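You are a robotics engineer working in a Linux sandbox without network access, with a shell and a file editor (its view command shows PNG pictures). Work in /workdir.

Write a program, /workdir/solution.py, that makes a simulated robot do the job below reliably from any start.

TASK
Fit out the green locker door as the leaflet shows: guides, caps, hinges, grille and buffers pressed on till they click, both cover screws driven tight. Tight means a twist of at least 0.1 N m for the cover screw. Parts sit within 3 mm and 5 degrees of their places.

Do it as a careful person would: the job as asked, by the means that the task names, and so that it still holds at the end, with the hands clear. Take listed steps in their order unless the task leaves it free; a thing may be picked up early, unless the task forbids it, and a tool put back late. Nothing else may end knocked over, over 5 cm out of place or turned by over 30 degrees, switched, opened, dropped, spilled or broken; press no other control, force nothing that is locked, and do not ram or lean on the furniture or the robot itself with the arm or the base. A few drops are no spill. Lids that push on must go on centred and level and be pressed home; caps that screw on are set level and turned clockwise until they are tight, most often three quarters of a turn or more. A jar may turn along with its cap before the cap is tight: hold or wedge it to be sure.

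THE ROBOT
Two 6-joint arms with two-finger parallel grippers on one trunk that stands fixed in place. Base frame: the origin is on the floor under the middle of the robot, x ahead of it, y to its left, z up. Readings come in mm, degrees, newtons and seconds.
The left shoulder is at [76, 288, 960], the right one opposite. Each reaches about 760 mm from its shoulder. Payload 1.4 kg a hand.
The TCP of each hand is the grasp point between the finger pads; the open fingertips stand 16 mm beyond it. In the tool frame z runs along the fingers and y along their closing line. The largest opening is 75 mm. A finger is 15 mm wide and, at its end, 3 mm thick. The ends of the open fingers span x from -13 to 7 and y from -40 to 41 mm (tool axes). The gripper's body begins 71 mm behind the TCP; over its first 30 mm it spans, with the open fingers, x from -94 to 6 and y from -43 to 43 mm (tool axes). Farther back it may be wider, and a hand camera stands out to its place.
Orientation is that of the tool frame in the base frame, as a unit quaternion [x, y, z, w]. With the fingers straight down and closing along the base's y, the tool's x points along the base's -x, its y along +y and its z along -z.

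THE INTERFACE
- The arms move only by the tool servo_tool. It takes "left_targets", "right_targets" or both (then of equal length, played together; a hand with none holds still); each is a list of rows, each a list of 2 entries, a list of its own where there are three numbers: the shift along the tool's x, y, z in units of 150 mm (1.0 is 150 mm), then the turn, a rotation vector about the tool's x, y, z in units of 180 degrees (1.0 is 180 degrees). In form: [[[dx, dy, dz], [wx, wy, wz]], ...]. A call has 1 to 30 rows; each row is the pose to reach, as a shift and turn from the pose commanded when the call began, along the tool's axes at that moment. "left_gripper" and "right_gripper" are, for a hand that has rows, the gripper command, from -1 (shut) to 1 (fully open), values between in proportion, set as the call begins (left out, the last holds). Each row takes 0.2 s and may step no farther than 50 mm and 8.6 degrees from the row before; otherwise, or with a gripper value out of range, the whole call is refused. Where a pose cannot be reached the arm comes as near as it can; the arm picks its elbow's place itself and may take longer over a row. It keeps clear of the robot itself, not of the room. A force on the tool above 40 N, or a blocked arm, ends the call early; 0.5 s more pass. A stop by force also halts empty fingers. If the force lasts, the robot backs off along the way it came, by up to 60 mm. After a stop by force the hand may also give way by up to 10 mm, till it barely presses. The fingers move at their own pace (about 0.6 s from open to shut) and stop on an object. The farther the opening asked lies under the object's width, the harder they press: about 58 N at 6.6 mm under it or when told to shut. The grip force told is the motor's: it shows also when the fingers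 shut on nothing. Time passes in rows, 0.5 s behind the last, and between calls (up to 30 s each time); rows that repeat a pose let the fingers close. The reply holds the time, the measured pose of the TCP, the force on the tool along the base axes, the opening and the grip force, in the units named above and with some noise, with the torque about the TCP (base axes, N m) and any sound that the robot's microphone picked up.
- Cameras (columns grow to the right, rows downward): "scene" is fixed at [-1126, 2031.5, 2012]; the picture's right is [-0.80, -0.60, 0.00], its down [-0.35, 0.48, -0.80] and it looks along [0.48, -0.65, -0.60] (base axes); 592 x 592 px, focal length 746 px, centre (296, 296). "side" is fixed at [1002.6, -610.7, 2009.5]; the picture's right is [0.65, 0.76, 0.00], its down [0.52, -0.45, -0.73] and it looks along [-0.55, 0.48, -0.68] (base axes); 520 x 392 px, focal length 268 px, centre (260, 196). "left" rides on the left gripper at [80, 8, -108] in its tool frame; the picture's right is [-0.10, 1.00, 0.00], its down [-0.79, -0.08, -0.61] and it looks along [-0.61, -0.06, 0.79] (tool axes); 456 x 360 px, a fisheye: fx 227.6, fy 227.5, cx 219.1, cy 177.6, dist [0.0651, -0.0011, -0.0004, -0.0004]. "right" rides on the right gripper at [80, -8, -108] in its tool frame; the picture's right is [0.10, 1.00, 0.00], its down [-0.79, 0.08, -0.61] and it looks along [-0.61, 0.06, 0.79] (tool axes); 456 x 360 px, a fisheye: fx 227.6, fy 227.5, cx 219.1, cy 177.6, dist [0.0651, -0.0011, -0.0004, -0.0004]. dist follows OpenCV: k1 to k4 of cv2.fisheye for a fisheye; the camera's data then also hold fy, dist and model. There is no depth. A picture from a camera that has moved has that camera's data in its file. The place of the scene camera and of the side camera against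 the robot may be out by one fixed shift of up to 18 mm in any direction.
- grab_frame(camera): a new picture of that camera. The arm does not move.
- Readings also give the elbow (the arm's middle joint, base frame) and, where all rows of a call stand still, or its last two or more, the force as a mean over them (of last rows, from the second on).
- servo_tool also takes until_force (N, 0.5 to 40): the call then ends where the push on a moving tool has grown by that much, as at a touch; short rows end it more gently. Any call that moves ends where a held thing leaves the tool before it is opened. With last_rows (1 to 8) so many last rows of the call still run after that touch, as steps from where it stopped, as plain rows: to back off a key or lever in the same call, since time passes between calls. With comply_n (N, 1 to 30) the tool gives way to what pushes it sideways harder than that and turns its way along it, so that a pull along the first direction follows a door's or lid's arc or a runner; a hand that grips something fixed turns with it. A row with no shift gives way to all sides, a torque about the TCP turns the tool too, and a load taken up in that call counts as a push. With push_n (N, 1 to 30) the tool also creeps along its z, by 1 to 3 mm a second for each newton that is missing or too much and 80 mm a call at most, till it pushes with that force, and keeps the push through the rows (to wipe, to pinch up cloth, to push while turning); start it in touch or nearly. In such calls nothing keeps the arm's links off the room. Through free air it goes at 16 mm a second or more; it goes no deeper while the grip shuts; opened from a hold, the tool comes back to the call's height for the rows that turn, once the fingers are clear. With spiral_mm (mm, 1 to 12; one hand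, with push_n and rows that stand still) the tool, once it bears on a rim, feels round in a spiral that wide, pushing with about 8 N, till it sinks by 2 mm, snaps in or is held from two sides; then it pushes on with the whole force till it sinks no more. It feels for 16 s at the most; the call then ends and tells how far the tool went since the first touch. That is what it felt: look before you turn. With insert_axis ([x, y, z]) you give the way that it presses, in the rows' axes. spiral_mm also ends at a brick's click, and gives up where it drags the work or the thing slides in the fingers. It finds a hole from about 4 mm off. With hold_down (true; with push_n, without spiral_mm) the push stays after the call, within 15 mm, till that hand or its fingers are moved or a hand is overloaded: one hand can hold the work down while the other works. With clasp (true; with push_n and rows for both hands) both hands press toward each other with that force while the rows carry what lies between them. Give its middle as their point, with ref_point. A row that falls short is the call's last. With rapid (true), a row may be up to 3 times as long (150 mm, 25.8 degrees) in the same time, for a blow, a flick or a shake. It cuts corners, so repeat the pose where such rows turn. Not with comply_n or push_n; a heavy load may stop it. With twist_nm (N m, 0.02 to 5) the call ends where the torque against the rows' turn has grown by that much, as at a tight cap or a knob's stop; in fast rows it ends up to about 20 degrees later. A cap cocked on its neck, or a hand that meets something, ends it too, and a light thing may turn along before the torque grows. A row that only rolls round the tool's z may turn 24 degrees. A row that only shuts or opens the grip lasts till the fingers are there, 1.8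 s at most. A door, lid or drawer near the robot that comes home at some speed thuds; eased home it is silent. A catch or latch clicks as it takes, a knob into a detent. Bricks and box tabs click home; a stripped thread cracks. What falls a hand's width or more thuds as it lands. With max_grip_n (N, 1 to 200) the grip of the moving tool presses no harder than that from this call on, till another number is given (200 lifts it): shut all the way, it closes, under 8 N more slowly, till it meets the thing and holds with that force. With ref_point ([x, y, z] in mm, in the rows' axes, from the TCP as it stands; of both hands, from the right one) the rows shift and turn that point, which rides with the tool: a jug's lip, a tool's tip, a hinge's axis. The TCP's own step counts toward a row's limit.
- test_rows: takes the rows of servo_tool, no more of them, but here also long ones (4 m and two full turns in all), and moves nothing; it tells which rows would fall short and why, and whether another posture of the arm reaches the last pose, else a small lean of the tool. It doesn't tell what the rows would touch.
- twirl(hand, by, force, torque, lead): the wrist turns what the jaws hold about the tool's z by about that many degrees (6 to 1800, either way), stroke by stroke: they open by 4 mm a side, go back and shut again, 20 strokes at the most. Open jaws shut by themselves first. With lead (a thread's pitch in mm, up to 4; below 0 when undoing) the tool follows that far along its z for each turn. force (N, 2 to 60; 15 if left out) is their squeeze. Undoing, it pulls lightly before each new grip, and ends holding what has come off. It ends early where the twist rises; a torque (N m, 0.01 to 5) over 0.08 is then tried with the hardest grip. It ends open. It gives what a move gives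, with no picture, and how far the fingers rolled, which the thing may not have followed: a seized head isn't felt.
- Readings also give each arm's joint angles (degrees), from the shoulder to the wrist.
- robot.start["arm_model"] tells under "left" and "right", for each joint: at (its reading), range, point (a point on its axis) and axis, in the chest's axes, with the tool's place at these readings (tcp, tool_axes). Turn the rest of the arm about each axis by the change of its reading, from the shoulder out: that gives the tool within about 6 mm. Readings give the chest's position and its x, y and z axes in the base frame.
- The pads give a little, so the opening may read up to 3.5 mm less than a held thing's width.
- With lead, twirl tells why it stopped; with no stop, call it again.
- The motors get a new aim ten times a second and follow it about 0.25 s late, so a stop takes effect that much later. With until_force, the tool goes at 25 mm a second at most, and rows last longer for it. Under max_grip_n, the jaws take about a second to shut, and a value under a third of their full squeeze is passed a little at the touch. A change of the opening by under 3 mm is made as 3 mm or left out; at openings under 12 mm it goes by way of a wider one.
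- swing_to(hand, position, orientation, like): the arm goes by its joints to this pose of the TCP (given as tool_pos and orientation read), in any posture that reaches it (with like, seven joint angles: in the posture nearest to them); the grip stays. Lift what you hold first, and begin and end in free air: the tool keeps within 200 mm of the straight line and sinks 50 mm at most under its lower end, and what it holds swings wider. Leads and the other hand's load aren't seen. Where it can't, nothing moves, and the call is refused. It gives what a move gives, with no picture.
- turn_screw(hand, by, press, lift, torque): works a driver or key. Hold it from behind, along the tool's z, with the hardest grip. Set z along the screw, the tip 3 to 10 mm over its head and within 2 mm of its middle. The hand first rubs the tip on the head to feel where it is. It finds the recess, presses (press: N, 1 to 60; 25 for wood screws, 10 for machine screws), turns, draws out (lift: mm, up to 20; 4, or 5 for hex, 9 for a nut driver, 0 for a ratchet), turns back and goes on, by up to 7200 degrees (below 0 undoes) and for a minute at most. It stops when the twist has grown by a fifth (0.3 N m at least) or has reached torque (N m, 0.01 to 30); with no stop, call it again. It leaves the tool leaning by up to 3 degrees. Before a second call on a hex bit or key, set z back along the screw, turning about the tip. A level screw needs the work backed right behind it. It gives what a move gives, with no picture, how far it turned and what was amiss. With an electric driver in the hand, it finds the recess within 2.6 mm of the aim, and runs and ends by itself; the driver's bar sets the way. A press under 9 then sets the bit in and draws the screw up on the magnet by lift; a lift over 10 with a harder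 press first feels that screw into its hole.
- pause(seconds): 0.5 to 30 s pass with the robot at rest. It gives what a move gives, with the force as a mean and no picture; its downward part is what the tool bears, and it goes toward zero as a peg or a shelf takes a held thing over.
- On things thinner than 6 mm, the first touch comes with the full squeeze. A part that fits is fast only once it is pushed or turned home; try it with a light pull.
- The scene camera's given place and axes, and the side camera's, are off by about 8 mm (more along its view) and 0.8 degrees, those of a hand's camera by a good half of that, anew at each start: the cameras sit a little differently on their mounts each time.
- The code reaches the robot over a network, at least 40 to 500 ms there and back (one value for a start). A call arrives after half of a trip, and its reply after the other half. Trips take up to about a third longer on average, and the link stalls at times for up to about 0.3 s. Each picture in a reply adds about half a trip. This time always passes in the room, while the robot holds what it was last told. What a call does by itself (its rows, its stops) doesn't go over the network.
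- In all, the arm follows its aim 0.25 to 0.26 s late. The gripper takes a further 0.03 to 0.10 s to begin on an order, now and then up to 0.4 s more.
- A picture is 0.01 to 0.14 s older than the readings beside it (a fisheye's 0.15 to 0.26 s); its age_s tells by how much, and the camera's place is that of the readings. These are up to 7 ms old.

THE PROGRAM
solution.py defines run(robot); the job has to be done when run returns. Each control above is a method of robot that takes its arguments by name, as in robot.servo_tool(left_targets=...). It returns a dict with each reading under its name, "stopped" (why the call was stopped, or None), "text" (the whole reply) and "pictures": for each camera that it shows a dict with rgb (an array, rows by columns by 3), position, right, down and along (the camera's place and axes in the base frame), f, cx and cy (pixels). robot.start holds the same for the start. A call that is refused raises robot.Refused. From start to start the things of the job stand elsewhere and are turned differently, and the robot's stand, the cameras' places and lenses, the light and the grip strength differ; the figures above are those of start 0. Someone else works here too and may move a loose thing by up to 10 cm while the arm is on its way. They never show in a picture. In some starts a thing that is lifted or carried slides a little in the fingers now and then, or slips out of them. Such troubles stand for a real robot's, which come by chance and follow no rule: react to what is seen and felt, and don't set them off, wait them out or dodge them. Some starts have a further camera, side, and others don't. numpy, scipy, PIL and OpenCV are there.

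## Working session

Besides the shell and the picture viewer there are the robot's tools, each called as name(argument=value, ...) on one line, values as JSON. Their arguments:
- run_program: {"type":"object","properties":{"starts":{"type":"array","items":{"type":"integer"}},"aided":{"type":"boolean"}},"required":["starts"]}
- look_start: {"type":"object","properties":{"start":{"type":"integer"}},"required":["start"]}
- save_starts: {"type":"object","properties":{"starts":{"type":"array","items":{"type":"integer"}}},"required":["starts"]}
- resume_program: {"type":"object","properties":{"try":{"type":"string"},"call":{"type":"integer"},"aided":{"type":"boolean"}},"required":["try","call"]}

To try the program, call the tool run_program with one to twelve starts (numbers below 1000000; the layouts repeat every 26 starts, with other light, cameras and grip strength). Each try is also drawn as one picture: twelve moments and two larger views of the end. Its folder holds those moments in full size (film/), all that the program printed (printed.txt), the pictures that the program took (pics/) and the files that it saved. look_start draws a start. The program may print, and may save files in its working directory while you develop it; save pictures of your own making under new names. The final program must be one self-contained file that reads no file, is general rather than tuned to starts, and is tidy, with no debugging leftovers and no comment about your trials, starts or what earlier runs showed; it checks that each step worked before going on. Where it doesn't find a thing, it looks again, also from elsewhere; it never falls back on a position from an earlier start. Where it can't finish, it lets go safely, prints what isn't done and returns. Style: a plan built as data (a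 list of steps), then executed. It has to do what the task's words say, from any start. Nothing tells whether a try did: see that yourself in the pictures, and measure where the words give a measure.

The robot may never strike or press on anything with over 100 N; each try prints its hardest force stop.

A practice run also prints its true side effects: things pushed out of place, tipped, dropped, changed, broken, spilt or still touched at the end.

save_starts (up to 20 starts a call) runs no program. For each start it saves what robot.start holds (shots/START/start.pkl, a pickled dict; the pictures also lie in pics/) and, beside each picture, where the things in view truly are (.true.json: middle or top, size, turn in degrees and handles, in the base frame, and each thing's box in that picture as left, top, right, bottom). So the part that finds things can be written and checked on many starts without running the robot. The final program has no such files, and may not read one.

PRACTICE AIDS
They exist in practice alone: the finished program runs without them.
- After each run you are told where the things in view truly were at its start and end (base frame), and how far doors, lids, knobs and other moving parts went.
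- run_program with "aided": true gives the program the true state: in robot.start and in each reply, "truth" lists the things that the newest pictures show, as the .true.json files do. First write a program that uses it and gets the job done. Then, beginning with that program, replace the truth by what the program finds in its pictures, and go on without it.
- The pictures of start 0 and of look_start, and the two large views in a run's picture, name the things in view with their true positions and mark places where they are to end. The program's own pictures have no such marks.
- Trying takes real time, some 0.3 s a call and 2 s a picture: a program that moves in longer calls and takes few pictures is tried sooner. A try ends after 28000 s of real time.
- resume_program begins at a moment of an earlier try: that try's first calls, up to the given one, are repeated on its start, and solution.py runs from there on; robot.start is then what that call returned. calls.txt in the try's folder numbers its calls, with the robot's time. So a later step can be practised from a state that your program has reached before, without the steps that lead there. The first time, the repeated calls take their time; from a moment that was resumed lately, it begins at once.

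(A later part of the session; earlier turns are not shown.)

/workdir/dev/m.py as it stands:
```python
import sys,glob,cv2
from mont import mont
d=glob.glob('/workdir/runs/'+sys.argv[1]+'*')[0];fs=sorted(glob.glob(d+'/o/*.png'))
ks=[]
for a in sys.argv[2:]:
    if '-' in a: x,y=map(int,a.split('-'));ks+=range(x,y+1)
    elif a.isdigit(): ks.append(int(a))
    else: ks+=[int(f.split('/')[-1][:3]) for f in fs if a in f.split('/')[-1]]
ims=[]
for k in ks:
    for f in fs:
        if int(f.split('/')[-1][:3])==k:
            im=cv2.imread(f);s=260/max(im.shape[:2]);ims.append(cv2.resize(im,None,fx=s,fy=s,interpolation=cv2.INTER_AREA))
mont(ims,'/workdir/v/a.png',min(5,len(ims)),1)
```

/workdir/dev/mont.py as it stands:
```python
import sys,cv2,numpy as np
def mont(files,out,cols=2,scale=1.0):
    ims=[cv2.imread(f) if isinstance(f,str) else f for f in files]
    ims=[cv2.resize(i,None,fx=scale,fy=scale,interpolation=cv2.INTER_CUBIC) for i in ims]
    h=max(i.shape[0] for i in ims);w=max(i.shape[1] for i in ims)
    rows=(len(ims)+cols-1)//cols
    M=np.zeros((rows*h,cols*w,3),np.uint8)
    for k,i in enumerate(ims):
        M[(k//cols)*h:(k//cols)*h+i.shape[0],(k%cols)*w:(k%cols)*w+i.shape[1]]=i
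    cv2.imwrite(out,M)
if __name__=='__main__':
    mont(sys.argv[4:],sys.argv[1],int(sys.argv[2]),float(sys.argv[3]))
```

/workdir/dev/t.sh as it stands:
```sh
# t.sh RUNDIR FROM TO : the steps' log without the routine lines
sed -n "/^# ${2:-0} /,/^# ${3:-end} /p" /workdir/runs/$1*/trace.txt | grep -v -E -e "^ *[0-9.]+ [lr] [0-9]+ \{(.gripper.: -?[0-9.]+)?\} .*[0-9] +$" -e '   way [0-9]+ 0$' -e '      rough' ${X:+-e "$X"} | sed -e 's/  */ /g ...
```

```bash
cd /workdir; X='^    [a-z ]* \[|look' W=135 sh dev/t.sh 036_start97 15 end | head -120
```

```text
# 15 fit grille call 1184 real 1675 cpu 2
 fetch 2.6 [-51.9 -226.7 7.4] r p0 pad2 pitch0 sl0
 recheck True 348/1.31/2.20 [-0.2 0.1 0.1 0. 0. -0.1] 185/1.16/1.57 p1
 eased [0.3 0.1 0.6 0.1 0.3 0.4] 
 deliver 6 [76. 0. 10.]
 inhand False 321/1.04/1.77 [0.3 0.6 0.3 0.7 -0.8 0.1] 346/1.03/1.93 [-0. 1.2 1.5 0.5 -2.2 0. ] p2
 eased [-0.4 -0.1 -0.1 0.8 -1.1 0.2] 
 eased [0.5 0.2 1. 0.7 -0.9 0.1] 
 height [0.4 0.7 -0.3 0.8 -1.1 0.2]
 inspect True False 238/1.02/1.66 [1. -0.2 0.5 0.4 -1.2 0.3] 266/0.99/1.88 [-0.8 1.3 3.2 0.6 -0.5 0.5] p3
 eased [0.1 0.2 -0.4 0. 0.2 -0.3] 
 press [-1.4 -0.3 -0.7 -0. 0.5 0.1]
2680.4 r 6 {2.0} [74. 0.6 35.7] F [-10.8 -4.8 6.1] g25.9 
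2682.7 r 7 {2.0} [77.2 3.8 33.4] F [-2.8 -1.5 7.5] g25.9 
2685.2 r 8 {2.0} [78.2 4. 32.2] F [1.9 0.7 8. ] g25.9 
2687.7 r 8 {2.0} [74. 1.3 32.8] F [8.1 3.4 4.8] g25.9 
2690.0 r 7 {2.0} [69.5 0.6 32.8] F [7.3 3.5 5.5] g25.9 
2691.4 r 3 {2.0} [68.7 0.7 33.1] F [8.5 3.6 6.7] g25.9 
 wiped [-5.3 -0.5 2. -0.1 1. 0.5] [-5.3 0.1 -2.6 1.9 -5. 0.6] [-24.3 -7.5 0. 0. 0. 0.8]
2693.8 r 6 {2.0} [74.8 2.9 33.3] F [-8.1 -3.4 7.6] g25.9 
2696.3 r 8 {23.0} [78.8 3. 27.5] F [-2.2 -0.6 23.7] g25.9 
2698.2 r 5 {1.0} [76.3 2.2 33. ] F [2.5 1.3 4.7] g25.9 
 inspect True False 176/0.79/1.37 [0.7 0.1 1. -0.2 -0.6 -0.2] 196/0.78/1.59 [-1. -0.1 1.6 -0.1 -0.3 -0.1] p4
 eased [0.3 0.1 -0.6 -0.2 0. 0.2] 
 press [-0.9 0. -0.5 0.2 0.6 0.3]
2717.4 r 6 {2.0} [73.9 0.9 35.1] F [-8.7 -3.6 6. ] g25.9 
2719.7 r 7 {2.0} [75.9 2.8 33.4] F [-6.3 -4.5 6.1] g25.9 
2722.3 r 8 {2.0} [77.5 4. 32. ] F [-4.6 -1.4 8.8] g25.9 
2724.8 r 8 {2.0} [72.6 0.5 32.4] F [5.3 1.6 5.9] g25.9 
2726.7 r 5 {2.0} [69.6 0.5 33. ] F [7.7 3.8 5.5] g25.9 
 wiped [-5. -0.8 2.2 -0.1 0.9 0.6] [-4.3 -0.4 -2.1 1.7 -4.7 0.4] [-21.5 -6.5 0. 0. 0. 0.8]
2728.7 r 6 {2.0} [76.3 2.3 33.1] F [-6. -2.2 6. ] g25.9 
2731.2 r 8 {23.0} [78.6 2.4 27.3] F [-3.7 -1.2 23.9] g25.9 
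2733.1 r 5 {1.0} [76. 1.6 32.9] F [0.7 0.2 4.3] g25.9 
 inspect True False 177/0.79/1.31 [0.6 0.3 1. -0.1 -0.5 -0. ] 199/0.73/1.62 [-2.1 0.2 2.1 -0.2 -0.2 -0.4] p5
 eased [-0. -0.1 0.6 0.1 0. -0.3] 
 press [-0.9 -0. -0.6 0. 0.5 0.1]
2752.1 r 6 {2.0} [72.7 0.7 35.1] F [-0.6 -1.6 6.1] g25.9 
2754.4 r 7 {2.0} [76.6 4.9 33.1] F [-3.4 -1.7 7. ] g25.9 
2756.9 r 8 {2.0} [78.5 3.8 31.7] F [-7.5 -4. 9.5] g25.9 
2759.4 r 8 {2.0} [72.8 1.3 32.3] F [-6.3 -2.2 7.4] g25.9 
2761.7 r 7 {2.0} [69.8 0.1 32.4] F [0.4 -1.4 5.8] g25.9 
2763.1 r 3 {2.0} [68.5 1. 32.6] F [-3.2 -1.3 6.5] g25.9 
2764.6 r 3 {2.0} [68.5 -0.6 32.9] F [6.5 2.7 5.6] g25.9 
 wiped [-4.1 -0.8 3.3 -0.2 0.8 0.3] [-4.2 -1.3 -2.2 1.7 -5. 0.1] [-21.9 -9.6 0. 0. 0. 0.4]
2766.7 r 6 {2.0} [76. 3. 33.2] F [-6.1 -3. 8. ] g25.9 
2769.2 r 8 {25.71} [78.3 3.2 25.7] F [-4. -1.8 27.4] g25.9 
2771.0 r 5 {1.0} [76. 2.5 32.9] F [0.8 -0.4 3.8] g25.9 
 inspect True False 183/0.79/1.51 [0.6 0.4 1. -0.1 -0.5 -0.1] 199/0.73/1.67 [-1.9 0.1 2. 0.2 -0.5 0. ] p6
 eased [0.6 -0.3 -0.3 -0.1 -0.2 0. ] 
 press [-1. -0.2 -0.7 0.1 0.6 0.3]
2792.2 r 6 {2.0} [76.8 1.7 35.6] F [2.6 1.4 4.4] g25.9 
2794.7 r 8 {2.0} [81.8 4.8 32.2] F [4.2 1.8 7.3] g25.9 
2797.2 r 8 {2.0} [76.3 3.1 32.6] F [7.3 3.9 5. ] g25.9 
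2799.7 r 8 {2.0} [71.3 0.5 32.8] F [8.8 3.8 6.2] g25.9 
2801.6 r 5 {2.0} [69.3 1.7 33.1] F [7.4 3.7 5. ] g25.9 
2803.1 r 3 {2.0} [69.3 0.6 32.8] F [7.4 3.9 6.3] g25.9 
2804.6 r 3 {2.0} [67.9 -0. 33. ] F [9. 4.5 6.1] g25.9 
 wiped [-7.6 -2. 2. -0.6 2. 0.6] [-8.8 -1.8 -2.7 2.6 -3.8 0.7] [-21.8 -11.2 0. 0. 0. 0.9]
2806.3 r 4 {2.0} [73.6 1.4 33. ] F [-7.6 -3.6 7.6] g25.9 
2808.8 r 8 {25.51} [75.2 1.9 27.1] F [-5.6 -2.4 28.2] g25.9 
2810.7 r 5 {1.0} [71.5 0.7 33.2] F [-0.2 0.1 4.3] g25.9 
 inspect True False 162/0.79/1.34 [0.7 0.3 1. -0.2 -0.6 -0.5] 183/0.72/1.62 [-2.2 0.1 2. -0.2 -0.2 -0.6] p7
 fetch inf [76.7 0.3 10.7] 
 rough [(2.7), (3.0), (3.2)]
 recheck True 166/0.86/1.76 [-0.8 -0.1 1. -0. -0.3 0.7] 112/0.91/1.38 p8
 eased [0.1 0.1 -2. -0.3 -0.1 0.1] 
 deliver None None
 any place 2.4
2841.5 r 25 {} [85.3 -22. 130.5] F [1.5 1.3 -0.1] g0.0 the held thing left the tool; the commanded pose is now the measured one 
 MISHAP the held thing left the tool; the commanded pose is now the measured one
found grille [73. 8. 25.] 585/0.79/1.50 False
 fetch 3.1 [73.4 7.9 25.5] r p0 pad3 pitch51 sl-1
 recheck True 50/0.15/0.50 [0.1 -0.8 -0.6 1.2 -1. 0.2] p9
 eased [0.3 0. -0.7 0.1 0.1 -0. ] 
 deliver 4 [76. -0. 7.7]
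 inhand True 49/0.60/0.65 [0.2 0.6 -0.4 1.7 -0.3 -0.1] 79/0.79/1.06 [1.1 1.9 -3.2 -2. 0.4 -1.1] p10
 eased [-0.2 1.5 2.4 0.4 0.3 0.3] 
 eased [0.4 1. 5. 1.1 0.4 0.4] TOUCH
 height [-1. 2.9 4.9 1.7 0.1 0.6]
 inhand False 47/0.65/1.02 [0.2 -1. -0.3 -3.5 -0.9 -1. ] 47/0.63/0.71 [-1.7 -1. 0.8 -2.9 3.6 0.5] p11
 MISHAP the grille sits badly in the fingers
 deliver None None
 any place 2.7
 inhand False 135/1.64/2.29 [0.4 0.2 0.1 0.3 -0.7 -0.6] 135/1.64/2.41 [0.7 0.1 -0.9 0. -0.9 -0.7] p12
 eased [1. 0.8 0.4 1.4 -0.8 0.1] 
 fetch 3.1 [-142.6 -343.4 39.6] r p0 pad3 pitch-54 sl0
 recheck True 135/1.06/1.56 [0.1 0.5 0. -0. 0. -0.2] p13
 eased [0.6 0.1 -0.9 0.3 -0.2 0. ] 
 deliver 5 [76. -0. 8.9]
 inhand False 174/0.83/1.45 [-0.1 -0.1 0.1 0.1 -0.4 -0.3] 174/0.80/1.43 [-0.1 -1.5 0.6 -0.1 -0.5 -0.3] p14
 eased [0.2 0. 1.9 0.3 0.1 -0.5] TOUCH
 eased [0.2 0. 6. 0.3 0.1 -0.5] TOUCH
 height [-0.5 0.1 4.9 0.4 -0.1 -0.5]
 inhand False 164/0.78/1.40 [-0. -0.4 -0. -0.8 0. -0.1] 167/0.73/1.45 [-0.1 -2.7 0.9 -1.2 0.1 0. ] p15
 eased [-0.7 0.1 1.2 -0.8 0. 0.1] TOUCH
 eased [-0.7 0.1 5.2 -0.8 0. 0.1] TOUCH
 height [-1.3 -0.3 4.4 -0.8 -0.1 0.1]
 inhand False 162/0.76/1.36 [-0. -0.2 0.1 -0.3 0.2 0.1] 164/0.73/1.43 [-0.1 -1.2 0.5 -0.3 0.3 0. ] p16
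 eased [0.4 0.5 1.4 -0.4 0.5 -0.1] 
 eased [-0.8 1.7 3.6 0.2 0.7 0.2] TOUCH
 height [-1.8 1.1 3.9 0.5 0.2 0.2]
 inhand False 156/0.75/1.33 [-0.1 -0.5 0.2 -1.5 0.1 -0.4] 156/0.78/1.30 [-0.1 1.4 -0.5 -1. 0.2 -0.7] p17
 eased [-1.2 -0.3 -0.5 -1.2 1.2 0.2] TOUCH
 eased [-1.2 -0.3 3.5 -1.2 1.2 0.2] TOUCH
 height [-2. 0.4 3.4 -1.1 1. 0.1]
 inhand False 156/0.74/1.34 [0. -0.1 0. -0.3 -0.1 -0.1] 156/0.78/1.32 [0.1 1.6 -0.5 0.1 -0. -0.2] p18
 eased [-0.8 -0.3 1.7 -0.7 0.8 -0.5] TOUCH
 eased [-0.8 -0.3 5.7 -0.7 0.8 -0.5] TOUCH
 height [-1.6 -0.5 5.2 -0.6 0.6 -0.4]
 MISHAP the grille did not find its seat
 deliver None None
 any place 2.3
 inhand False 227/1.37/1.72 [0.1 0.3 0.3 1.4 -0.6 0. ] 229/1.38/1.78 [-0.1 -0.7 -0.1 1.1 -0.7 0. ] p19
 eased [0.3 -0.6 0.5 -0.3 -0.1 0. ] 
 fetch 2.6 [-143.4 -345.2 7.7] r p0 pad3 pitch-14 sl0
 recheck True 389/1.31/2.56 [-0.5 -1.2 0.1 0. -0. -0.1] 184/1.18/1.87 p20
 eased [0. -0.3 -0. 0.2 0.4 -0.1] 
 deliver 5 [76. 0. 8.9]
```

View /workdir/runs/036_start97/film.png

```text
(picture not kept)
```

```bash
cd /workdir/dev; python m.py 036_start97 1-12; ls ../runs/036_start97 ../runs/036_start97/film; ls ../runs/033_start97 ../runs/034_start97
```

```text
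../runs/036_start97:
calls.txt
film
film.png
o
pics
printed.txt
solution.py
state15.pkl
state99.pkl
trace.txt

../runs/036_start97/film:
00_0s.png
01_52s.png
02_137s.png
03_262s.png
04_526s.png
05_825s.png
06_1134s.png
07_1407s.png
08_1932s.png
09_2379s.png
10_3084s.png
11_3404s.png
../runs/033_start97:
calls.txt
film
film.png
printed.txt
solution.py

../runs/034_start97:
calls.txt
film
film.png
printed.txt
solution.py
trace.txt
```

View /workdir/v/a.png

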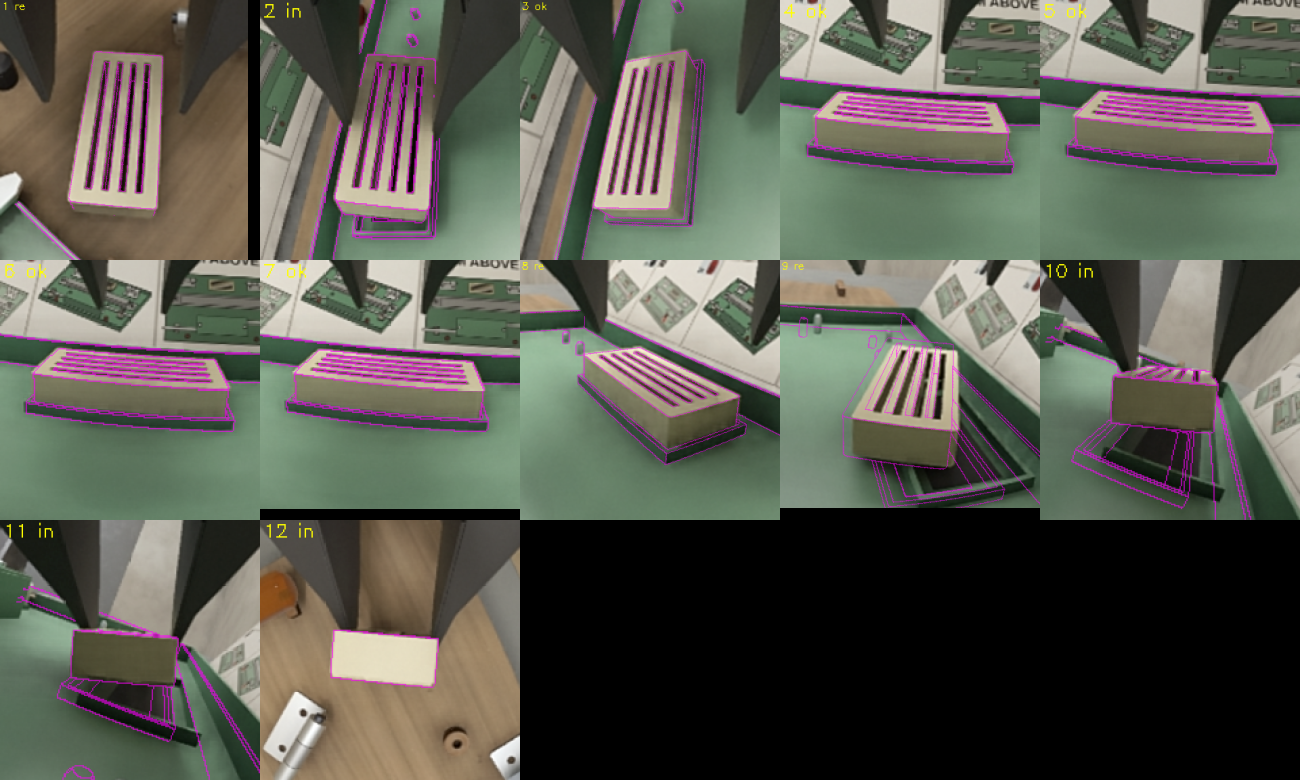

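```bash
cd /workdir; grep -E "^ *(267[0-9]|268[0-9]|269[0-9]|282[5-9]|283[0-9]|284[0-3])\." runs/036_start97/trace.txt | sed 's/  */ /g' | cut -c1-120; for r in 032_start79 032_start78 032_start99; do echo $r; sed -n "/^# 15 /,/^# 16 /p" runs/$r/trace.txt | grep -B1 -E "push_n|press|eased" | grep -v "^--" | sed 's/  */ /g' | cut -c1-100 | tail -22; done
```

```text
2670.9 r 26 {'gripper': -0.31} [71.1 0.4 65.3] F [-7.4 -3.6 2.1] Mz 0.01 gap 25.9 0.2 
2674.0 r 6 {} [69.1 0.5 44.4] F [-8.8 -3.7 1.7] Mz 0.08 gap 25.9 0.1 
2675.0 r 1 {} [69. 0.3 42.6] F [-11.7 -5.7 1.9] Mz 0.08 gap 25.9 0.0 
2676.1 r 1 {} [69.7 0.3 42.3] F [-1.3 -1.2 1.7] Mz 0.09 gap 25.9 0.0 
2677.2 r 1 {} [70.7 0.8 39.8] F [-13. -5.5 2.2] Mz 0.07 gap 25.9 0.0 
2678.3 r 1 {} [70.3 0.4 37.7] F [2.2 0.7 2.3] Mz 0.04 gap 25.9 0.0 
2680.4 r 6 {'push_n': 2.0} [74. 0.6 35.7] F [-10.8 -4.8 6.1] Mz 0.01 gap 25.9 0.1 
2682.7 r 7 {'push_n': 2.0} [77.2 3.8 33.4] F [-2.8 -1.5 7.5] Mz -0.06 gap 25.9 0.2 
2685.2 r 8 {'push_n': 2.0} [78.2 4. 32.2] F [1.9 0.7 8. ] Mz -0.03 gap 25.9 0.1 
2687.7 r 8 {'push_n': 2.0} [74. 1.3 32.8] F [8.1 3.4 4.8] Mz 0.04 gap 25.9 0.0 
2690.0 r 7 {'push_n': 2.0} [69.5 0.6 32.8] F [7.3 3.5 5.5] Mz -0.12 gap 25.9 0.0 
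2691.4 r 3 {'push_n': 2.0} [68.7 0.7 33.1] F [8.5 3.6 6.7] Mz -0.13 gap 25.9 0.0 
2693.8 r 6 {'push_n': 2.0} [74.8 2.9 33.3] F [-8.1 -3.4 7.6] Mz 0.0 gap 25.9 0.1 
2696.3 r 8 {'push_n': 23.0} [78.8 3. 27.5] F [-2.2 -0.6 23.7] Mz 0.19 gap 25.9 0.0 
2698.2 r 5 {'push_n': 1.0} [76.3 2.2 33. ] F [2.5 1.3 4.7] Mz 0.0 gap 25.9 0.1 
2825.9 r 1 {} [ 67.8 -23.7 30.6] F [-12.3 -3.6 2.5] Mz 0.03 gap 62.8 0.0 
2826.9 r 1 {} [ 69.1 -23.5 30.6] F [-12.3 -3.2 2.2] Mz 0.01 gap 62.8 0.1 
2828.0 r 1 {} [ 68.6 -23.7 28.4] F [ 0.5 -0.5 2. ] Mz 0.03 gap 62.8 0.1 
2829.1 r 1 {} [ 68.2 -24. 25.6] F [-10.4 -2.2 2.3] Mz -0.07 gap 62.8 0.0 
2830.2 r 1 {} [ 68.4 -23.7 24.3] F [-3.1 0.1 2.8] Mz -0.01 gap 62.8 0.1 
2831.2 r 1 {} [ 70.9 -22.9 27.4] F [-14.6 -4. 2.7] Mz -0.05 gap 63.0 0.6 
2832.3 r 1 {} [ 69.5 -22.7 24. ] F [12.1 2.1 -2.2] Mz 0.0 gap 63.0 0.4 
2833.5 r 1 {} [ 68.6 -23.1 23.7] F [ 5.5 1. -4.3] Mz -0.01 gap 62.8 0.0 
2835.3 r 4 {'gripper': -1.0} [ 68.4 -24.4 24.5] F [-3.6 -4.3 -0.2] Mz 1.37 gap 51.1 52.2 
2837.4 r 6 {} [ 68. -25.8 42.1] F [ 5.5 -0.4 -11.7] Mz 1.42 gap 50.5 47.2 
2839.1 r 1 {} [ 68.2 -26.4 46.4] F [ 3.3 -2. -12.3] Mz 1.36 gap 50.4 48.0 
2841.5 r 25 {} [ 85.3 -22. 130.5] F [ 1.5 1.3 -0.1] Mz 0.02 gap 0.0 42.6 stopped in row 4 (right hand): the held thing l
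2843.0 r 3 {} [ 85.3 -22. 130.5] F [1.8 0.8 0.4] Mz 0.01 gap 0.0 42.6 
032_start79
2207.4 l 10 {'push_n': 8.0, 'spiral_mm': 3} [65.4 -1.7 30.6] F [-2.7 0.8 11.6] Mz -0.06 gap 25.9 0.0
2209.6 l 8 {'push_n': 25.0} [66.3 -3.8 26.5] F [-5.4 1.5 27.3] Mz -0.21 gap 25.9 0.1 
2211.8 l 8 {'push_n': 30.0} [64.5 -3.7 20.5] F [-3.9 2.4 32.3] Mz -0.28 gap 25.9 0.2 
2213.3 l 5 {'push_n': 1.0} [62.2 -1.9 32.6] F [ 1. -1.3 7.2] Mz -0.07 gap 25.9 0.1 
2231.6 l 1 {} [74. 9.5 28.3] F [-0.3 0.2 4. ] Mz 0.0 gap 43.8 0.1 
 eased [ 0.1 0. 0.6 -0.2 -0.2 -0.2] 
2245.3 l 8 {} [-132.7 315.1 26.8] F [ 3.1 1.4 -2.4] Mz -0.03 gap 35.8 50.8 
2247.2 l 7 {'push_n': 2.0} [-130.2 314.8 22.5] F [-0.6 -1.4 3.2] Mz -0.01 gap 35.8 50.1 
2266.2 l 1 {} [-128.2 311.6 24.5] F [-0.9 -0.2 3.1] Mz -0.04 gap 53.1 0.0 
 eased [-0.4 -0.4 -0.1 0.3 -0.4 -0.4] 
2283.2 l 1 {} [70.9 5.1 33.2] F [11.8 -1.9 -0.7] Mz -0.02 gap 34.9 50.9 
 eased [-0.2 -0. -1.1 -2.4 -1.6 0.6] 
2285.8 l 10 {'push_n': 5.0} [70.4 3.5 29.3] F [-0.7 3.5 8.2] Mz -0.07 gap 34.9 50.5 
 height [-0.1 -3. -0.4 -3.4 -1.5 0.3]
2287.1 l 4 {'push_n': 1.0} [70.3 3.5 29. ] F [-1.9 2.1 5.3] Mz -0.11 gap 34.9 51.1 
2309.9 l 1 {} [71.6 0.1 39.7] F [-0.9 -0.6 2.3] Mz -0.07 gap 26.2 0.0 
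 eased [ 0.8 0.3 0.1 0.6 -0.1 0.1] 
 press [-1.1 0.2 -0.9 0. 0.8 0.4]
2312.1 l 8 {'push_n': 4.0} [72.7 0.9 35.8] F [-2.8 1.2 7.2] Mz -0.1 gap 26.2 0.1 
2313.5 l 4 {'push_n': 5.0} [72.3 1.4 34.6] F [ 4.7 -3.5 8.2] Mz -0.13 gap 26.2 0.1 
2315.7 l 8 {'push_n': 25.0} [79.4 -0.4 29.2] F [-15.4 5.2 25.3] Mz -0.1 gap 26.2 0.0 heard: snap
2317.2 l 5 {'push_n': 1.0} [79.6 -2.5 34.1] F [-1.7 0. 2.3] Mz -0.01 gap 26.2 0.1 
032_start78
1570.5 r 1 {} [ -18.4 -232.5 23.8] F [-9.6 -0.1 1.2] Mz -0.03 gap 51.7 0.1 
 eased [-0.5 -0.1 -0. -0.1 -0.3 -0.2] 
1589.7 r 1 {} [71.3 -0.2 33.8] F [-9.8 -2.8 0.5] Mz 0.05 gap 35.0 58.7 
 eased [ 0. 0.2 -0. 0.8 -1.9 -0. ] 
1592.3 r 10 {'push_n': 5.0} [71.7 -0.1 28.9] F [-1.9 -2.4 7.6] Mz 0.09 gap 35.0 57.4 
 height [ 1.2 0.7 -0.7 0.9 -2. -0.1]
1593.7 r 4 {'push_n': 1.0} [72.6 0.2 30.4] F [-8.9 -3.5 4.8] Mz 0.08 gap 35.0 58.0 
1615.8 r 1 {} [72.8 -0.2 38.8] F [0.2 0.4 3. ] Mz 0.07 gap 26.0 0.1 
 eased [-0.1 -0.3 -1.4 -0.3 -0.1 0.1] 
 press [-0.8 -0.1 -0.8 -0.1 0.8 0.1]
1618.0 r 8 {'push_n': 4.0} [73.9 0.2 36.9] F [-2.4 -0.3 7.9] Mz 0.07 gap 26.0 0.2 
1620.2 r 8 {'push_n': 25.0} [73.5 -1. 31.8] F [-7.6 0. 25.7] Mz 0.05 gap 26.0 0.1 heard: snap
1621.8 r 5 {'push_n': 1.0} [75.2 -0.5 36.7] F [0.5 0.2 1. ] Mz 0.03 gap 26.0 0.1 
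032_start99
2349.6 r 1 {} [ 143.2 -356.3 16.6] F [-1.2 1.3 -2.4] Mz -0.04 gap 52.1 0.1 
 eased [ 0.4 0.1 -0.8 -0.1 -0.4 -0.2] 
2362.4 r 4 {} [-148. -341.4 25. ] F [-0.2 -1.1 4.5] Mz 0.05 gap 35.1 56.1 
2364.5 r 7 {'push_n': 2.0} [-141.6 -346.4 16.2] F [-3.4 1. 9.7] Mz 0.08 gap 35.1 55.9 
2382.4 r 1 {} [-133.5 -351. 23.5] F [-7.2 5. 1.7] Mz 0.01 gap 52.1 0.2 
 eased [ 0.1 -0.2 -0.5 0.1 -0.1 0.3] 
2402.1 r 1 {} [72.8 0.3 30.6] F [13.2 1.8 3.1] Mz 0.0 gap 34.8 56.2 
 eased [-0.2 0.4 -0.7 0.8 -0.4 0. ] 
2404.9 r 10 {'push_n': 5.0} [73.8 0.6 26.8] F [2.8 0.1 7.7] Mz -0.01 gap 34.8 56.3 
 height [ 1. 1. -0.5 0.8 -0.3 0. ]
2406.5 r 4 {'push_n': 1.0} [73.7 0.6 26.5] F [-1.4 -0.5 4.3] Mz -0.04 gap 34.8 56.1 
2439.8 r 1 {} [75.5 -0. 40.1] F [3.3 1.1 2.1] Mz 0.07 gap 26.5 0.1 
 eased [ 0.2 -0. -0.2 -0.2 0.6 0.2] 
 press [-0.7 0. -0.5 0. 0.7 -0. ]
2442.1 r 8 {'push_n': 4.0} [75.5 -0. 37.2] F [-14.1 -3.9 6.8] Mz 0.04 gap 26.5 0.1 
2444.4 r 8 {'push_n': 25.0} [74.7 -0.6 31.6] F [-3.2 -0.5 25.7] Mz 0.04 gap 26.5 0.2 heard: snap
2446.2 r 5 {'push_n': 1.0} [75.4 -0.6 36.1] F [-0.1 -0.2 2.7] Mz 0.02 gap 26.5 0.2 
```

```bash
cd /workdir; wc -l src/*.py; ls runs | tail -20
```

```text
   261 src/10_geometry.py
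   116 src/20_models.py
    93 src/25_kinds.py
   229 src/30_vision.py
    76 src/40_kinematics.py
   245 src/50_arm.py
   161 src/60_bench.py
   373 src/64_finding.py
   331 src/66_routes.py
   224 src/70_survey.py
   177 src/74_handling.py
   320 src/76_fitting.py
    73 src/80_plan.py
     2 src/99_debug.py
  2681 total
025_start15
025_start4
025_start9
026_start12
027_start4
027_start7
027_start8
027_start9
028_start4
029_start9
030_start9
031_start9
032_start78
032_start79
032_start97
032_start99
033_start97
034_start97
035_start9
036_start97
```

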